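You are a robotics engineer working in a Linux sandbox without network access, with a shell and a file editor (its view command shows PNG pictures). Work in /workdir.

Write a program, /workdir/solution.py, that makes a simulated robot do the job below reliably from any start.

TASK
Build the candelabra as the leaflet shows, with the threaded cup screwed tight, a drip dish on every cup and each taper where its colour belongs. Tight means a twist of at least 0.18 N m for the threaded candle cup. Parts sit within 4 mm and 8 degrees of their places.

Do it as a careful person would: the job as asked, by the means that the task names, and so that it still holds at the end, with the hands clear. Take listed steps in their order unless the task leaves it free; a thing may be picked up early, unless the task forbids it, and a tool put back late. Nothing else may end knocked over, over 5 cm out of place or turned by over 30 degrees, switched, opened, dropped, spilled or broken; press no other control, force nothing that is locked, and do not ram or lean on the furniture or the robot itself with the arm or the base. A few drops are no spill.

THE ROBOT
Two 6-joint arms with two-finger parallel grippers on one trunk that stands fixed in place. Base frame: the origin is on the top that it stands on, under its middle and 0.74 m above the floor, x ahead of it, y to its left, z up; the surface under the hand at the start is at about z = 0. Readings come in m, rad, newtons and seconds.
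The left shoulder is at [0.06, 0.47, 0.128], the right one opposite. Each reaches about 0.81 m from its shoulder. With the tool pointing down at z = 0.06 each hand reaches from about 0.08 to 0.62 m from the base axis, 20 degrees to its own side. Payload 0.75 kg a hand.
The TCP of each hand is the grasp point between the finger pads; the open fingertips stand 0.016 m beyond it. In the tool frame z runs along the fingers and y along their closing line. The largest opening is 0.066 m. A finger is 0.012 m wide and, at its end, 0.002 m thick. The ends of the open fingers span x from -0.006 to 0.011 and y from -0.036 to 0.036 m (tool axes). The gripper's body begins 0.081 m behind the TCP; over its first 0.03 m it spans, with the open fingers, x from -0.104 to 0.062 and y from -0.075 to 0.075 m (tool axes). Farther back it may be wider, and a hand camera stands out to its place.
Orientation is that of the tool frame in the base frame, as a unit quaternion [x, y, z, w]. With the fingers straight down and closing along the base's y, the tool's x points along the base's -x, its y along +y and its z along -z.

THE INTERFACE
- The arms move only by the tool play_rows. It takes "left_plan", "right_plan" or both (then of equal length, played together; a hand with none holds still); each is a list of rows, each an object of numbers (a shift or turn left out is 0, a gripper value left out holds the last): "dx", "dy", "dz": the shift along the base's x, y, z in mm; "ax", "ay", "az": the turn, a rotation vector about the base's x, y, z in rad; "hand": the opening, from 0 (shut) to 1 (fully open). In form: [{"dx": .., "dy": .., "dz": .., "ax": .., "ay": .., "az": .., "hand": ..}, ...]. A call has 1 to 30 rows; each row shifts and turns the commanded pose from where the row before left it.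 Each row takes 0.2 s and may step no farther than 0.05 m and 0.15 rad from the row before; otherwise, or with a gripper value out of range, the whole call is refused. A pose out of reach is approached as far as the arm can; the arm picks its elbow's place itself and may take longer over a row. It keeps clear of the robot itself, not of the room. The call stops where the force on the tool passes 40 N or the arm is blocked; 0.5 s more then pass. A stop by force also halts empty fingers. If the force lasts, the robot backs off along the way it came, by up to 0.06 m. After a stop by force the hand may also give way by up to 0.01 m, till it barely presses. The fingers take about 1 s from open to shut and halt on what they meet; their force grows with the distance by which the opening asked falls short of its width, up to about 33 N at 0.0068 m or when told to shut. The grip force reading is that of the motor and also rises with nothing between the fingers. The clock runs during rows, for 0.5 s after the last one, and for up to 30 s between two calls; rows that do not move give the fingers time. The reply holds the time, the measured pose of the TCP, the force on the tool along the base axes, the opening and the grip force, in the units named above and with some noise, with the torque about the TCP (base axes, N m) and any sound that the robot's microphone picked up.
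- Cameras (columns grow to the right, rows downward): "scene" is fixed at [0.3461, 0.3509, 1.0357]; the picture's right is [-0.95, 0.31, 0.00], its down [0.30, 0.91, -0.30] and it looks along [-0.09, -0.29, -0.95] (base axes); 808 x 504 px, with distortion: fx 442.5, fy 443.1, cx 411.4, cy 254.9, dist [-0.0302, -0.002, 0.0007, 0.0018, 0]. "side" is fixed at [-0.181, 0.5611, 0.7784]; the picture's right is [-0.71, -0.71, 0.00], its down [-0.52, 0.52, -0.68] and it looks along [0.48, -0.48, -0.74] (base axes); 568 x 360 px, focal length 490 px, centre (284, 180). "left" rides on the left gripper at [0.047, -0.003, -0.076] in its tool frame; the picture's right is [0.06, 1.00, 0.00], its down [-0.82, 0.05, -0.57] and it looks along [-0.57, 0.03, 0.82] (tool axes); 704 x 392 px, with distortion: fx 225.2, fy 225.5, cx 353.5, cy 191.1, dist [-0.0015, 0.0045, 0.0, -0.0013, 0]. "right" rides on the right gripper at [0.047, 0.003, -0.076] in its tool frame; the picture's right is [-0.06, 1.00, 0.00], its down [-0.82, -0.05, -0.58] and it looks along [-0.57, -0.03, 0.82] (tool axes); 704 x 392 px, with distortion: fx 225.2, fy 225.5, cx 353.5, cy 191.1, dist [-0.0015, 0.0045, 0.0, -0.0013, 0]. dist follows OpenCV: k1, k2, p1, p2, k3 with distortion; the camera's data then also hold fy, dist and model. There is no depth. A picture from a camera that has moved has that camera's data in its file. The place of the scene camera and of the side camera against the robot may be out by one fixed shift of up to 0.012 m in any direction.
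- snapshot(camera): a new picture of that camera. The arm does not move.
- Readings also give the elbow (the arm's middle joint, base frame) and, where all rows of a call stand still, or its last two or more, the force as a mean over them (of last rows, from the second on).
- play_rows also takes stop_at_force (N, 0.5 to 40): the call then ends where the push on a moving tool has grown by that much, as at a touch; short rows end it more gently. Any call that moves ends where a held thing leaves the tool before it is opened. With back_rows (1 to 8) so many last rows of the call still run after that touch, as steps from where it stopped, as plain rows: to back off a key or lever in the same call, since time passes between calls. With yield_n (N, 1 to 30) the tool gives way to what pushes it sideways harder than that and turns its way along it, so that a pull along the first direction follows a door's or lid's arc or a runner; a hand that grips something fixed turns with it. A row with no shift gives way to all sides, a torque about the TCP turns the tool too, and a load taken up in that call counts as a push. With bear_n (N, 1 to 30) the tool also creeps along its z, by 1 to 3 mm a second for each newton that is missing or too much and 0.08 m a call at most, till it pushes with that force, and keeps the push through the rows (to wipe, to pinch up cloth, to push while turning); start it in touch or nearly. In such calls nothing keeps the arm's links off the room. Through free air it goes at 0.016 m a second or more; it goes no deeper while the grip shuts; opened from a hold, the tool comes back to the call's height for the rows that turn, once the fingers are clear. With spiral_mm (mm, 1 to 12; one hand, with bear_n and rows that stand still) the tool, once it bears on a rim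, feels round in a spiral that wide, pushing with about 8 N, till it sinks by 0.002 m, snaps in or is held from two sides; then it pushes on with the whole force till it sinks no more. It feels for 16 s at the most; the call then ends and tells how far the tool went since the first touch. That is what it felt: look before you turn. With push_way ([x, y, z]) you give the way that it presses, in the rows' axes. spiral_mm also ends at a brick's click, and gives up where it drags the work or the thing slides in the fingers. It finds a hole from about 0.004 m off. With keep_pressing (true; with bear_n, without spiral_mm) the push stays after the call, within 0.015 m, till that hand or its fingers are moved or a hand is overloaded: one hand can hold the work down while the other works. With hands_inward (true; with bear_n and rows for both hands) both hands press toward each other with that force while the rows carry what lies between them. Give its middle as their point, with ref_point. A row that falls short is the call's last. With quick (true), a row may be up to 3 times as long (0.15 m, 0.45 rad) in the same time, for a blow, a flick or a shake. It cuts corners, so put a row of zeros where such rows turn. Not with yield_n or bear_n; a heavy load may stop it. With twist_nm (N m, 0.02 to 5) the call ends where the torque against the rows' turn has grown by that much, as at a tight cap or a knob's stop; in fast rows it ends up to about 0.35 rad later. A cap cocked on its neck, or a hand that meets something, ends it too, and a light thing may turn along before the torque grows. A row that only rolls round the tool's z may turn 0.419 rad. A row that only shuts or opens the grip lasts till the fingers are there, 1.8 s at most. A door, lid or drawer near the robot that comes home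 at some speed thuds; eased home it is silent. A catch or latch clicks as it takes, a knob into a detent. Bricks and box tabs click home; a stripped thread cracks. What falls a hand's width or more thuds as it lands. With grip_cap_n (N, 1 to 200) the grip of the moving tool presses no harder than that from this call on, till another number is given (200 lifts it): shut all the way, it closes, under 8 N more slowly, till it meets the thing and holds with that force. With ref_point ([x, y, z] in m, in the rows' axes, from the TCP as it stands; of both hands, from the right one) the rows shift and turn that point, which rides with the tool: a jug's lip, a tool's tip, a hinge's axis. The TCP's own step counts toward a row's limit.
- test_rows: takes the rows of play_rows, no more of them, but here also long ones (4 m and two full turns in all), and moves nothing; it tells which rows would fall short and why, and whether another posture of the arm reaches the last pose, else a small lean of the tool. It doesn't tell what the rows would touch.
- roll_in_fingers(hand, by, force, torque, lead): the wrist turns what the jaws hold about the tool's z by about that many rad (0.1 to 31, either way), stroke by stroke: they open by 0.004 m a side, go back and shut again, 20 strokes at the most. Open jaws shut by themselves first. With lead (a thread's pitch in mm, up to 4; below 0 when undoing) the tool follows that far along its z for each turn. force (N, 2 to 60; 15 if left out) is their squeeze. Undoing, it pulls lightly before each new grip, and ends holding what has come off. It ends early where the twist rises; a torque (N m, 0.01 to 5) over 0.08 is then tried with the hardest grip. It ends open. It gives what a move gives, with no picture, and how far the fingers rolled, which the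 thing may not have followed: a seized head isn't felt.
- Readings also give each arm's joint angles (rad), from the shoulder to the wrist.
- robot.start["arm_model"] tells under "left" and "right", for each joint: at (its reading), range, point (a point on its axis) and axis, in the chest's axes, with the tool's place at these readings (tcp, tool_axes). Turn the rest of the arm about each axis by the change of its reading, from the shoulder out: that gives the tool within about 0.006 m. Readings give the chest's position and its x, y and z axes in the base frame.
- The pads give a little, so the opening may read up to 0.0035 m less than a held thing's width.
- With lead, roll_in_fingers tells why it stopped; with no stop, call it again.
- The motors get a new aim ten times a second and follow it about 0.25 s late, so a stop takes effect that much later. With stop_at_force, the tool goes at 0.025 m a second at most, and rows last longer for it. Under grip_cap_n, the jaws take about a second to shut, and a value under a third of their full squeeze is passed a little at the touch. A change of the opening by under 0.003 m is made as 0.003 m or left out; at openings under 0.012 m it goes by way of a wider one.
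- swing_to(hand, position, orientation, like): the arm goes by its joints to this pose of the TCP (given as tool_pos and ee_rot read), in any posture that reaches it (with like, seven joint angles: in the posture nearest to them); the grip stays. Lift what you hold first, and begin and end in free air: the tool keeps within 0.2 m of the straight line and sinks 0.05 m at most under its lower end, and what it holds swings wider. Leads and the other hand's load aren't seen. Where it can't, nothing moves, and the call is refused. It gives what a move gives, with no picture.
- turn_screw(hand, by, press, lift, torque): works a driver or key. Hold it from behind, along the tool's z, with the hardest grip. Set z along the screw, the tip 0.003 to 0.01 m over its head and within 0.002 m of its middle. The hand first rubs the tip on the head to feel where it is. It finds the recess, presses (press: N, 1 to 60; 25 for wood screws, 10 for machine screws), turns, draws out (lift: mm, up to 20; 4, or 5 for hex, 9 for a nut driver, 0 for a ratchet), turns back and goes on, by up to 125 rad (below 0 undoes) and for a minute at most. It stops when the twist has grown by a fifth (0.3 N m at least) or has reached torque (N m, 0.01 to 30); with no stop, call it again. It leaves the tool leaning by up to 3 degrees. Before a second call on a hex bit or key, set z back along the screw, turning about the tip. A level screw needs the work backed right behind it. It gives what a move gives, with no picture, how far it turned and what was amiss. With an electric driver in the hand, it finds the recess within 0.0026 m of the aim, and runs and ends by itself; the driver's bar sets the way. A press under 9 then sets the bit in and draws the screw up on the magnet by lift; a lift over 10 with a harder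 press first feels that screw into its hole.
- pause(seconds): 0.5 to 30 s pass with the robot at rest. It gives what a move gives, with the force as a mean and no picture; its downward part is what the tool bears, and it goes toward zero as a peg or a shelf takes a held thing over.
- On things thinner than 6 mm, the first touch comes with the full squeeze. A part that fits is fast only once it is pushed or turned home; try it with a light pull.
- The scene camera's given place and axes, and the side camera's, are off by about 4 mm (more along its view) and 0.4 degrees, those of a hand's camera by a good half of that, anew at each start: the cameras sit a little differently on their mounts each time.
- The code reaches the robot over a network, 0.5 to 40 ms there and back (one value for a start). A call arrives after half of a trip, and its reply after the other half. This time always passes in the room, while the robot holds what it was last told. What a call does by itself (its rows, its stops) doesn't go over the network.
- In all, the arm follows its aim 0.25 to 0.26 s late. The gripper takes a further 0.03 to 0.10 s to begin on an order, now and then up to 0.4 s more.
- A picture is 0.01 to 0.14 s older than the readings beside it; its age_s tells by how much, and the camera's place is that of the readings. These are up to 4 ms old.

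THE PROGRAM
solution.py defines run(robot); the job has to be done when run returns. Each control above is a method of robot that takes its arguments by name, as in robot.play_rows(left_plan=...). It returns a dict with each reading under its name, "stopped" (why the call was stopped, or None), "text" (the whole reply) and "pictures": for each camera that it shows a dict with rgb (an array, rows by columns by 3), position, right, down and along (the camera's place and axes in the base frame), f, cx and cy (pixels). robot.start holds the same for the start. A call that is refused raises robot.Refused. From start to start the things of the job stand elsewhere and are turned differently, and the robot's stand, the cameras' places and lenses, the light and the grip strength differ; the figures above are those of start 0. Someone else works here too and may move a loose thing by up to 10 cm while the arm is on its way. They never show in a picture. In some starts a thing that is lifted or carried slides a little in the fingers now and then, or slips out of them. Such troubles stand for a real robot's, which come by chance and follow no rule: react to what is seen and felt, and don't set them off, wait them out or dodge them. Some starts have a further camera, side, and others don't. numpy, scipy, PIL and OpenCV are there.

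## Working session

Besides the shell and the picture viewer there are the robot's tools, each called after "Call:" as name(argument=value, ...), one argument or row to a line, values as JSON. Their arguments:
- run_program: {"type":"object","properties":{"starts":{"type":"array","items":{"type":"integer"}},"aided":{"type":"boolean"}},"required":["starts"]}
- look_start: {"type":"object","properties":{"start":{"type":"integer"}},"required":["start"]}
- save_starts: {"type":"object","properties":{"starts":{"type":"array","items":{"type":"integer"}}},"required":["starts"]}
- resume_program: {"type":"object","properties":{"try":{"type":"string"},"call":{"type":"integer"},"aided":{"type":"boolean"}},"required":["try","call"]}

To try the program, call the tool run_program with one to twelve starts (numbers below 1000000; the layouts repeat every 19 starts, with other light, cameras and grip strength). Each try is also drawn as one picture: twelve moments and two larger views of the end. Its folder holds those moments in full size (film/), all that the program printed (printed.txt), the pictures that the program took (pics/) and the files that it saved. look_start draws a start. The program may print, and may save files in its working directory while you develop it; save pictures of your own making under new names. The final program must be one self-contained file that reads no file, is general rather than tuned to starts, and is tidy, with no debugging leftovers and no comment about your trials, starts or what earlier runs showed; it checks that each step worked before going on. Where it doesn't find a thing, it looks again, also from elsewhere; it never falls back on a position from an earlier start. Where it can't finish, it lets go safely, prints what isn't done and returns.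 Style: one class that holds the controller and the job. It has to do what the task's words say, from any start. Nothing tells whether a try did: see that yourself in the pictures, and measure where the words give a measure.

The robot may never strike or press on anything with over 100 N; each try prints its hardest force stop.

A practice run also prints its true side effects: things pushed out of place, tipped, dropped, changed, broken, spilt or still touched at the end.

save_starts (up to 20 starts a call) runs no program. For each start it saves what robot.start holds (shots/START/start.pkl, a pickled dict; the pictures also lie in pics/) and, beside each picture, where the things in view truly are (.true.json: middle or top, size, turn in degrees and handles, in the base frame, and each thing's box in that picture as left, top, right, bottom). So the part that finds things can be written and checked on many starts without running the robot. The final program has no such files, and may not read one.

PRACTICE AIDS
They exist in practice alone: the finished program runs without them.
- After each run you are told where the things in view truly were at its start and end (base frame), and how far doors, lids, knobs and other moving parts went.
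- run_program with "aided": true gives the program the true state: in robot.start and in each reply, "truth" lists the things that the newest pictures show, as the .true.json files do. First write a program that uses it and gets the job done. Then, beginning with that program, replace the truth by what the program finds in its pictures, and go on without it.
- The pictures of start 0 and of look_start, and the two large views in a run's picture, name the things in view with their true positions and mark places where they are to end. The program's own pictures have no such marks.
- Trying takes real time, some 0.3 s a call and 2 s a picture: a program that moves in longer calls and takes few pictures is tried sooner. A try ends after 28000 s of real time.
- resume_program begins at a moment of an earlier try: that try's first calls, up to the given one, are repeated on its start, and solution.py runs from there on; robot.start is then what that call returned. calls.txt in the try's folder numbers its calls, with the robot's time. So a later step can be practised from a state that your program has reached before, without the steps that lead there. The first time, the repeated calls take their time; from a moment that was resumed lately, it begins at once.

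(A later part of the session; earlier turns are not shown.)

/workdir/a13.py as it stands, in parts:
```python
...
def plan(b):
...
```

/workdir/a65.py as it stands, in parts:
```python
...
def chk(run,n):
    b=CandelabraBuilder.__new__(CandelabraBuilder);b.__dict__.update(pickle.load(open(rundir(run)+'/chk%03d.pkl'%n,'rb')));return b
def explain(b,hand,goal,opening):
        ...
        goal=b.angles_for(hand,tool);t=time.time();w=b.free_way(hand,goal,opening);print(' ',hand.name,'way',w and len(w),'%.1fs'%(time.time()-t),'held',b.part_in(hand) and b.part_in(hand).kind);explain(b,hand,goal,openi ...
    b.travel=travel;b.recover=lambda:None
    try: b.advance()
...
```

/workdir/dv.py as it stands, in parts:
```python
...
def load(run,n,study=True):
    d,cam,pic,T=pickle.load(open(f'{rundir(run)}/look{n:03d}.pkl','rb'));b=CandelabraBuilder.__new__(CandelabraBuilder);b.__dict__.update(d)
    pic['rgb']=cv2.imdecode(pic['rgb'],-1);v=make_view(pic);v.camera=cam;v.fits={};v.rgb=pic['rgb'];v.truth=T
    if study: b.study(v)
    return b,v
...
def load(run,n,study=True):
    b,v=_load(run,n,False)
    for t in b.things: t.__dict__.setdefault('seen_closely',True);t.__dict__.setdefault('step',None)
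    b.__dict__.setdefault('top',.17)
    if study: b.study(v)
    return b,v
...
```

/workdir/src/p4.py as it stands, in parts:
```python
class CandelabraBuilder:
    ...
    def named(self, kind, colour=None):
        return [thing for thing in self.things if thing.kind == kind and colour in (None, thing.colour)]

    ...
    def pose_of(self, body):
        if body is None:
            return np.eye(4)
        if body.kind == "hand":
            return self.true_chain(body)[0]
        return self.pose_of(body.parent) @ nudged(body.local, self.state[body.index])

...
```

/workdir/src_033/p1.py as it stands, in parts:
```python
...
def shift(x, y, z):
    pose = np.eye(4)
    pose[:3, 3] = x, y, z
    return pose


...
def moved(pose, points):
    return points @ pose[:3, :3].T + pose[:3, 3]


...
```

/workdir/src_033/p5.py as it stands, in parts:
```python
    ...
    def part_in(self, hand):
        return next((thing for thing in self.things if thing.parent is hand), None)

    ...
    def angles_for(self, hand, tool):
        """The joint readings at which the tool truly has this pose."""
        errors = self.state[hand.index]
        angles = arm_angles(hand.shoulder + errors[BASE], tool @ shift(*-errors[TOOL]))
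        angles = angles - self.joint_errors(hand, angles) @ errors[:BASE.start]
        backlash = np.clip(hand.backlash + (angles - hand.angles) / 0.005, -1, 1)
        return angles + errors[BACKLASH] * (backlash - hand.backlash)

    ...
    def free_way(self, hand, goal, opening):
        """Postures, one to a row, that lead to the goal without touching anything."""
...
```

View /workdir/runs/033_start9/film.png

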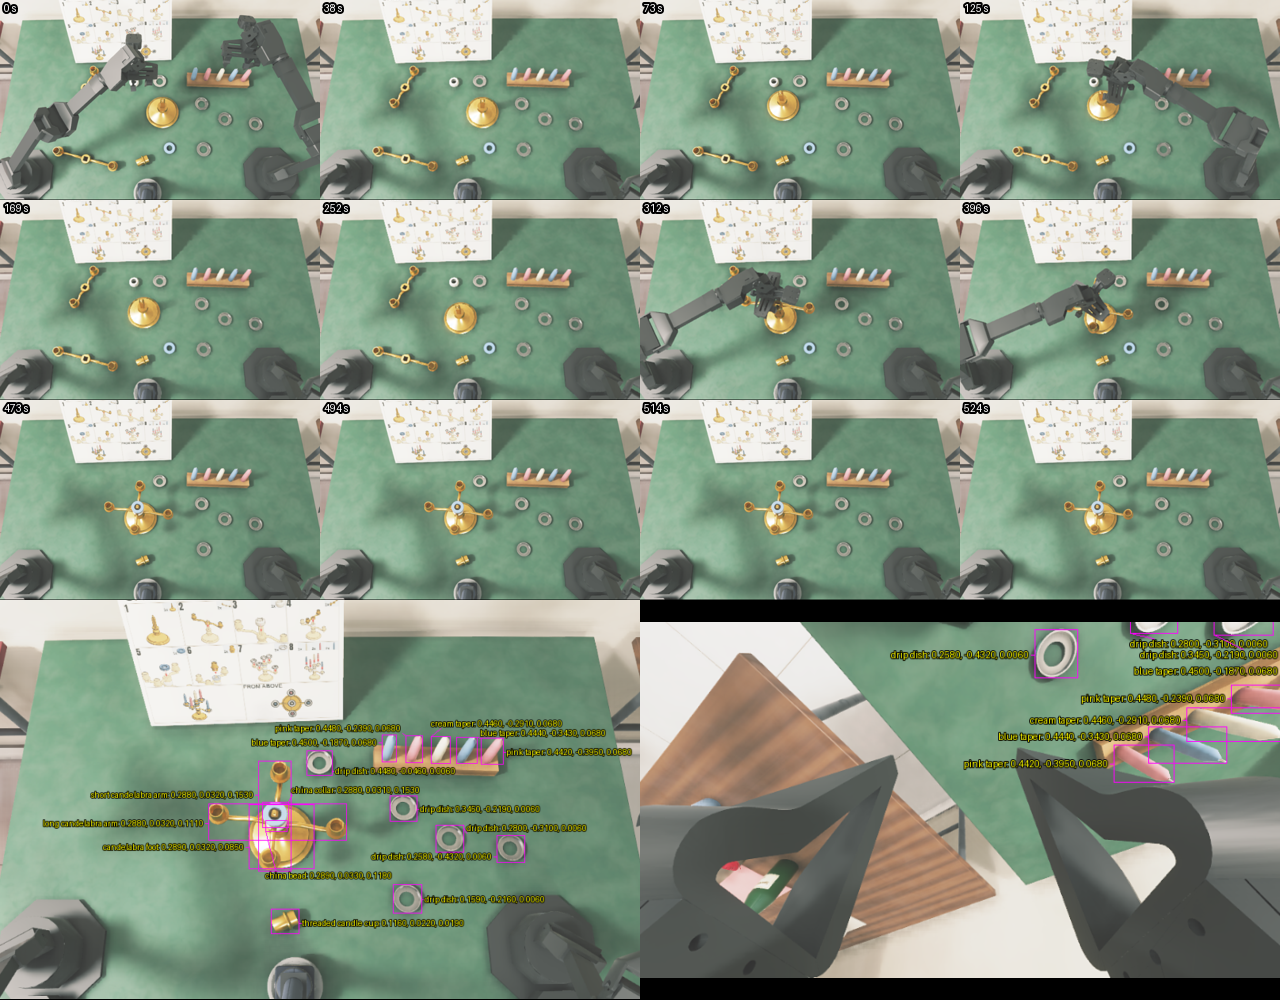

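```bash
cd /workdir && python a71.py 033_start9:238:cup; python - <<'EOF'
from a65 import *
from a13 import plan
b=chk('033_start9',96);print(plan(b))
b=chk('033_start9',238);print(moved(b.pose_of(b.named('cup')[0]),[0,0,.02]), b.pose_of(b.named('cup')[0])[:3,2])
b=chk('033_start9',96);print(moved(b.pose_of(b.named('cup')[0]),[0,0,.02]), b.pose_of(b.named('cup')[0])[:3,2])
EOF
grep -v "^   look\|line\|trim\|down\|centre\|stroke\|looked\|lowered\|left \[" runs/033_start15/log.txt | cut -c1-150 | head -120
```

```text
033_start9:238:cup [122.   3.  19.] [-0.42  0.91 -0.  ]
  turn 105 reachable 0 free
      left g5 tilt51 az-107 st3.3 sl1.6 own1.8 room11.5 head0.2
      left g9 tilt40 az-155 st2.8 sl1.6 own0.9 room-1.2 head1.1
      left g5 tilt58 az-113 st2.5 sl2.3 own0.8 room11.7 head-4.3
      left g7 tilt35 az-119 st3.9 sl1.0 own1.3 room-1.8 head2.8
      left g27 tilt28 az158 st1.6 sl0.5 own2.8 room-1.8 head5.7
      left g33 tilt20 az-155 st2.1 sl0.0 own10.0 room-2.3 head7.4
  seat
  screw 33 reachable 33 free
      left g0 tilt0 az-157 st0.9 sl0.0 own6.2 room20.0 head182.0
      left g0 tilt0 az-157 st2.4 sl0.0 own6.2 room20.0 head182.0
      left g0 tilt0 az-157 st1.0 sl0.0 own6.2 room20.0 head182.1
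  stands [[46, 8], [14, -6], [36, -10], [42, 14], [54, -46], [18, 16], [26, -16], [20, -12], [44, 20], [54, -40], [44, 26], [54, -34]]
lo:l15/2.1 be:l15/1.0 sh:l15/1.3 co:r27/2.5 cu:r-135/9.3+r55/3.0+l0/1.9 di:r27/2.1+l27/2.1[8s] di:r15/1.3 di:r15/3.2 di:r27/3.1 di:r27/2.3 cr:r40/4.4 pi:r27/3.7 pi:r27/2.5 bl:r15/0.4 bl:r-55/3.8+l15/0.4
[0.11 0.02 0.02] [-0.42  0.91 -0.  ]
[0.11 0.02 0.02] [-0.42  0.91 -0.  ]
23 54s CHK
33 77s CHK
34 77s prospect [0.357, 0.084] 0.00 9 32.11
34 77s prospect [0.357, 0.084] 1.00 14 7.69
47 106s CHK
48 106s prospect [0.357, 0.084] 0.00 9 31.73
48 106s prospect [0.357, 0.084] 1.00 14 7.69
48 106s prospect [0.323, 0.104] 0.00 0 80.49
48 106s prospect [0.323, 0.104] 1.00 6 52.24
48 106s remedy foot [0.357, 0.084, 0.0] [0.323, 0.104, 0.0] 0
55 143s grip foot 39.40
60 149s CHK
70 174s CHK
71 174s prospect [0.327, 0.105] 0.00 6 52.71
71 174s prospect [0.327, 0.105] 1.00 0 81.19
71 174s CHK
72 174s leg long arm left 2 1.63 0.07
82 213s grip long arm 27.70
94 231s CHK
95 231s leg long arm left 1 1.37 14.99
102 241s grip long arm 36.40
133 272s CHK
135 274s leg bead left 1 0.89 15.20
143 284s grip bead 37.10
169 310s CHK
171 312s leg short arm left 1 5.91 15.11
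174 318s TROUBLE the short arm isn't where it was
174 318s CHK
178 327s prospect [0.328, 0.105] 0.00 0 66.52
178 327s CHK
179 327s leg short arm left 1 1.40 14.91
186 346s grip short arm 35.50
207 372s CHK
208 372s leg collar left 1 0.94 15.07
216 383s grip collar 41.80
233 402s CHK
234 402s leg cup left 2 2.53 45.84
244 418s grip cup 26.20
257 437s CHK
258 437s leg cup left 1 0.99 0.14
265 447s grip cup 27.00
333 588s accept stopped in row 10 (left hand): the torque grew by the amount asked; the commanded pose is now the measured one
341 601s accept stopped in row 19 (left hand): the torque grew by the amount asked; the commanded pose is now the measured one
344 604s CHK
345 604s leg dish right 1 1.26 14.67
352 623s TROUBLE something on the table has been moved
352 623s CHK
361 647s prospect [0.328, 0.104] 0.00 0 53.49
361 647s CHK
362 647s leg dish right 1 1.33 14.92
369 668s grip dish 53.30
392 695s CHK
393 695s leg dish left 1 2.39 14.72
397 706s TROUBLE the left arm has no free way
397 706s CHK
398 706s leg dish left 1 2.54 14.93
407 726s grip dish 53.20
427 749s CHK
428 749s leg dish left 1 3.10 27.16
437 764s grip dish 50.80
460 792s CHK
461 792s leg dish left 1 5.55 14.68
468 805s grip dish 50.90
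505 851s CHK
506 851s leg dish right 1 2.88 39.87
515 871s grip dish 52.60
538 898s CHK
539 898s leg taper right 1 5.06 39.70
548 915s grip taper 17.80
569 940s CHK
570 940s leg taper right 1 5.26 52.28
578 957s grip taper 17.80
608 992s CHK
609 992s leg taper right 1 3.62 26.91
616 1004s grip taper 17.90
663 1059s CHK
664 1059s leg taper right 1 0.70 14.85
665 1061s TROUBLE the right arm has no free way
665 1061s CHK
666 1065s TROUBLE the right arm has no free way
666 1065s CHK
667 1072s TROUBLE the right arm has no free way
667 1072s CHK
668 1080s TROUBLE the right arm has no free way
668 1080s CHK
669 1087s TROUBLE the right arm has no free way
669 1087s Traceback (most recent call last):
    else: b=Dev(TAP);MAIN(b)
                     ~~~~^^^
    def MAIN(b): guard(b);b.build()
                          ~~~~~~~^^
    self.work()
    ~~~~~~~~~^^
    self.tried(self.advance)
    ~~~~~~~~~~^^^^^^^^^^^^^^
    if s.ntrouble>=8 or TAP.n>1100 and not s.done: raise SystemError('too much trouble')
                                                   ^^^^^^^^^^^^^^^^^^^^^^^^^^^^^^^^^^^^^
SystemError: too much trouble

669 1087s real 2228 cpu 194
```

```bash
cd /workdir && sed -i 's/b.travel=travel;b.recover=lambda:None/b.travel=travel;b.recover=b.check_table=b.search=lambda:None/' a65.py; python a65.py 033_start15:664 033_start15:666; grep -n -B12 -A8 "TROUBLE" runs/033_start4/log.txt | cut -c1-140 | head -70; sed -n '/^345 /,/^362 /p' runs/033_start15/log.txt | cut -c1-170;  sed -n '/^393 /,/^398 /p' runs/033_start15/log.txt | cut -c1-170
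```

```text
318-411 667s lowered 0 [0.1 0.2 -0.4 | -0.3 0.1 0.6]
319-   look 412 left: foo+84 lon+56 sho+76 bea+79 col+96 tap+100 tap+85 tap!19 tap+97 tap+100 rac+73 dis+86 dis+79
320-412 667s looked 0 [0.0 0.5 -0.4 | -0.5 0.2 0.7]
321-   look 415 left: lon+80 sho+64 cup+92 bea+85 col+91 tap+100 tap+85 tap!53 tap+97 tap+96 rac+75 dis+80 dis+88 dis+98
322-415 670s left [0.237, 0.144, -0.368]
323-415 670s CHK
324-   look 416 scene: foo!96 tap!73 tap!100 tap!79 tap!92 tap!79 dis!83
325-416 670s leg dish right 1 5.22 45.99
326-   look 422 right: lea+73 foo+90 lon+69 sho!39 cup+94 tap+72 tap+93 tap+100 tap+89 rac+92 dis+100
327-   look 424 right: lea+67 foo+72 lon!32 sho!24 bea+92 col!42 tap+93 rac+87 dis+97 dis+79 dis+65
328-426 696s grip dish 53.50
329-   look 428 right: lea+74 foo+83 lon+68 sho!51 tap+79 tap+82 tap+96 tap+83 rac+98 dis+86
330:429 699s TROUBLE the right arm has no free way
331-429 699s CHK
332-   look 430 scene: foo!92 tap!65 tap!88 tap!79 tap!92 tap!79
333-   look 434 right: lea+87 lon+80 sho+80 cup+83 col+87 dis+69 dis+90 dis+80
334-   look 436 right: lea+89 lon+89 sho+81 cup+89 col+92 dis+67 dis+91 dis+78
335-436 720s line [0.0 -0.0 -5.9 | 0.2 -0.1 -0.2]
336-437 722s    trim [-0.5 0.2 -3.2 | -0.1 0.0 -0.3]
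337-438 723s    trim [0.3 0.8 -1.0 | -0.2 0.0 -0.2]
338-439 725s    trim [0.4 -0.0 -3.1 | -0.4 0.1 -0.3]
--
494-   look 607 right: foo+84 lon+83 tap+100 tap+97 dis+97
495-609 942s down [0.2 -0.2 -8.0 | 0.0 0.0 0.0]
496-610 942s down [1.0 0.6 -3.3 | 0.0 0.0 0.0]
497-611 943s down [0.6 -0.6 -3.0 | 0.0 0.0 0.0]
498-614 947s CHK
499-   look 614 right: foo+94 lon+70 tap+100 tap+82 dis+95
500-   look 615 scene: foo!80 tap!11
501-615 947s leg taper left 1 1.55 14.74
502-   look 622 left: foo!93 lon+90 tap+99 rac+85 dis+97
503-   look 624 left: foo!100 tap+99 rac+72
504-626 974s grip taper 17.50
505-   look 628 left: lon+89 tap!0 tap+99 rac+82 dis+83
506:629 977s TROUBLE the left arm has no free way
507-629 977s CHK
508-   look 630 scene: foo!72
509-   look 633 left: lea!21 foo+84 lon+72 sho+66 cup+62 bea+93 col+99 tap+96 tap+96 rac+78 dis+96 dis!79 dis+98 dis+79
510-   look 635 left: lea!31 foo+88 lon+72 sho+69 cup+65 bea+93 col+94 tap+98 tap+98 rac+98 dis+93 dis!70 dis+100 dis+71
511-635 989s line [-0.3 0.4 -10.5 | 0.6 0.0 0.3]
512-636 991s    trim [0.5 0.3 -3.6 | 0.7 0.1 0.3]
513-637 993s    trim [0.6 -0.2 -1.4 | 0.7 0.1 0.3]
514-638 994s    trim [-0.4 -0.3 -1.5 | 0.7 0.2 0.3]
345 604s leg dish right 1 1.26 14.67
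   look 352 right: lea+57 foo+79 lon+65 sho!52 bea+94 tap!95 tap+74 tap+94 tap+79 rac+79 dis!47 dis+100 MISSING dish
352 623s TROUBLE something on the table has been moved
352 623s CHK
   look 358 left: foo+84 lon!37 sho!43 cup+100 bea+78 col+89 tap+73 rac+88 dis+79
   look 361 scene: foo!90 tap!100 tap!100 tap!100 dis!88 dis!78 dis!90 dis!82 dis!79
361 647s prospect [0.328, 0.104] 0.00 0 53.49
361 647s CHK
   look 362 scene: foo!91 tap!100 tap!100 tap!100 dis!90 dis!78 dis!91 dis!83 dis!79
362 647s leg dish right 1 1.33 14.92
393 695s leg dish left 1 2.39 14.72
397 706s TROUBLE the left arm has no free way
397 706s CHK
   look 398 scene: foo!89 tap!100 tap!100 tap!100 dis!87 dis!90 dis!84 dis!80
398 706s leg dish left 1 2.54 14.93Traceback (most recent call last):
  File "/workdir/a65.py", line 18, in <module>
    run,n=a.split(':');b=chk(run,int(n));print(a)
                         ~~~^^^^^^^^^^^^
  File "/workdir/a65.py", line 6, in chk
    b=CandelabraBuilder.__new__(CandelabraBuilder);b.__dict__.update(pickle.load(open(rundir(run)+'/chk%03d.pkl'%n,'rb')));return b
                                                                                 ~~~~^^^^^^^^^^^^^^^^^^^^^^^^^^^^^^^^^^^
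FileNotFoundError: [Errno 2] No such file or directory: '/workdir/runs/033_start15/chk664.pkl'
```

```bash
cd /workdir && ls runs/033_start15 | grep chk | tail -8 | tr '\n' ' '; python a65.py 033_start15:663 033_start15:665 033_start15:392 033_start4:429; cat > a83.py <<'EOF'
from a65 import *
# replay free_way for the seat travel from a look
b,v=load('033_start4',428);h=v.camera.parent;p=b.part_in(h)
b2=chk('033_start4',429);goal=b.angles_for(h,shift(0,0,.046)@b2.setbacks[-1]);print(b.free_way(h,goal,None) is not None);explain(b,h,goal,None)
b,v=load('033_start4',628);h=v.camera.parent;p=b.part_in(h)
b2=chk('033_start4',629);goal=b.angles_for(h,shift(0,0,.042)@b2.setbacks[-1]);print(b.free_way(h,goal,None) is not None);explain(b,h,goal,None)
EOF
python a83.py
```

```text
chk538.pkl chk569.pkl chk608.pkl chk663.pkl chk665.pkl chk666.pkl chk667.pkl chk668.pkl 033_start15:663
  right way None 3.5s held None
   start [ 1.24  0.77  0.4   0.03  1.57 -0.14] [249. 104. 235.] head 217 body 423 [(9, 'taper'), (21, 'taper')] strain inf
   1 [ 1.14  0.65  0.67 -0.    1.46 -0.06] [303.  67. 223.] head 205 body 407 [(16, 'taper'), (23, 'dish')] strain 0.7
   2 [ 1.05  0.52  0.94 -0.03  1.34  0.03] [346.  16. 206.] head 188 body 381 [(35, 'taper'), (43, 'plinth')] strain 0.2
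   3 [ 0.95  0.39  1.21 -0.06  1.23  0.11] [376. -45. 185.] head 167 body 345 [(43, 'plinth'), (44, 'long arm')] strain 0.1
   4 [ 0.85  0.27  1.47 -0.09  1.12  0.19] [ 390. -112.  161.] head 143 body 299 [(43, 'plinth'), (53, 'taper')] strain 0.0
   goal [ 0.75  0.14  1.74 -0.12  1.    0.28] [ 389. -184.  133.] head 115 body 246 [(9, 'taper'), (43, 'plinth')] strain 0.0
033_start15:665
  right way 34 3.6s held None
   start [ 1.24  0.77  0.4   0.03  1.57 -0.14] [249. 104. 236.] head 218 body 423 [(9, 'taper'), (21, 'taper')] strain inf
   1 [ 1.12  0.66  0.64  0.06  1.49 -0.35] [304.  63. 221.] head 202 body 406 [(19, 'taper'), (20, 'dish')] strain 0.7
   2 [ 0.99  0.55  0.89  0.1   1.42 -0.56] [347.  11. 202.] head 184 body 379 [(22, 'taper'), (43, 'plinth')] strain 0.3
   3 [ 0.87  0.44  1.14  0.13  1.34 -0.77] [376. -50. 181.] head 163 body 344 [(42, 'taper'), (43, 'plinth')] strain 0.1
   4 [ 0.75  0.33  1.38  0.17  1.26 -0.98] [ 389. -115.  158.] head 140 body 302 [(43, 'plinth'), (60, 'taper')] strain 0.1
   goal [ 0.63  0.22  1.63  0.21  1.19 -1.18] [ 387. -182.  133.] head 115 body 253 [(11, 'taper'), (43, 'plinth')] strain 0.1
033_start15:392
  right way 32 0.1s held None
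   start [ 1.06  0.44  1.11 -0.05  1.32  0.05] [327.  -8. 190.] head 173 body 352 [(43, 'long arm'), (43, 'plinth')] strain 0.1
   1 [ 0.74  0.24  1.27 -0.05  1.41  0.04] [ 411. -156.  229.] head 212 body 308 [(43, 'plinth'), (84, 'taper')] strain 0.1
   2 [ 0.43  0.05  1.42 -0.05  1.5   0.04] [ 429. -308.  258.] head 241 body 261 [(43, 'plinth'), (100, 'bead')] strain 0.1
   3 [ 0.11 -0.15  1.58 -0.05  1.6   0.03] [ 391. -438.  276.] head 260 body 212 [(43, 'plinth'), (100, 'bead')] strain 0.1
   4 [-0.21 -0.34  1.74 -0.05  1.69  0.03] [ 314. -527.  284.] head 267 body 163 [(43, 'plinth'), (100, 'bead')] strain 0.1
   goal [-0.52 -0.54  1.89 -0.05  1.78  0.03] [ 223. -567.  280.] head 264 body 113 [(43, 'plinth'), (100, 'bead')] strain 0.2
033_start4:429
  right way 55 2.4s held dish
   start [ 1.29  0.21  2.05 -1.18  0.55  1.7 ] [286. -59.  79.] head 61 body 248 [(19, 'long arm'), (23, 'dish')] strain 1.4
   1 [ 1.26  0.22  1.91 -0.96  0.57  1.37] [296. -37. 102.] head 83 body 274 [(2, 'dish'), (3, 'long arm')] strain 1.1
   2 [ 1.23  0.24  1.77 -0.74  0.59  1.05] [303. -13. 128.] head 108 body 301 [(0, 'dish'), (0, 'long arm')] strain 0.8
   3 [ 1.21  0.25  1.64 -0.51  0.61  0.72] [307.  13. 159.] head 139 body 327 [(11, 'collar'), (12, 'short arm')] strain 0.6
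   4 [ 1.18  0.27  1.5  -0.29  0.63  0.4 ] [307.  39. 196.] head 176 body 354 [(1, 'cup'), (7, 'post')] strain 0.4
   goal [ 1.16  0.28  1.36 -0.06  0.65  0.07] [305.  64. 240.] head 222 body 379 [(18, 'cup'), (43, 'plinth')] strain 0.3
True
   start [ 1.28  0.21  2.05 -1.19  0.55  1.71] [286. -60.  77.] head 60 body 247 [(20, 'long arm'), (24, 'dish')] strain 1.4
   1 [ 1.23  0.24  1.88 -0.84  0.62  1.2 ] [307. -49.  92.] head 70 body 272 [(3, 'dish'), (9, 'long arm')] strain 0.8
   2 [ 1.17  0.27  1.72 -0.49  0.69  0.68] [316. -31. 108.] head 82 body 297 [(1, 'dish'), (1, 'long arm')] strain 0.4
   3 [ 1.11  0.3   1.56 -0.14  0.76  0.17] [316.  -4. 134.] head 107 body 325 [(0, 'long arm'), (1, 'dish')] strain 0.2
   4 [ 1.05  0.33  1.39  0.21  0.83 -0.34] [313.  30. 176.] head 151 body 356 [(1, 'collar'), (2, 'cup')] strain 0.2
   goal [ 0.99  0.37  1.23  0.56  0.9  -0.85] [310.  63. 239.] head 221 body 389 [(17, 'cup'), (43, 'plinth')] strain 0.2
True
   start [-1.31  0.51  1.19  0.    1.15 -0.15] [202. -60. 122.] head 60 body 358 [(27, 'dish'), (29, 'taper')] strain 1.1
   1 [-1.22  0.39  1.3  -0.01  1.17 -0.1 ] [239. -17. 149.] head 87 body 332 [(-12, 'taper'), (10, 'taper')] strain 0.4
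   2 [-1.12  0.26  1.41 -0.03  1.19 -0.05] [268.  31. 172.] head 110 body 305 [(-13, 'taper'), (-13, 'taper')] strain 0.1
   3 [-1.03  0.14  1.52 -0.04  1.21  0.  ] [288.  81. 192.] head 129 body 277 [(-11, 'taper'), (-8, 'taper')] strain 0.1
   4 [-0.93  0.02  1.62 -0.06  1.22  0.06] [300. 132. 206.] head 144 body 248 [(0, 'taper'), (24, 'dish')] strain 0.0
   goal [-0.84 -0.11  1.73 -0.07  1.24  0.11] [304. 183. 217.] head 154 body 217 [(21, 'long arm'), (38, 'dish')] strain 0.0
```

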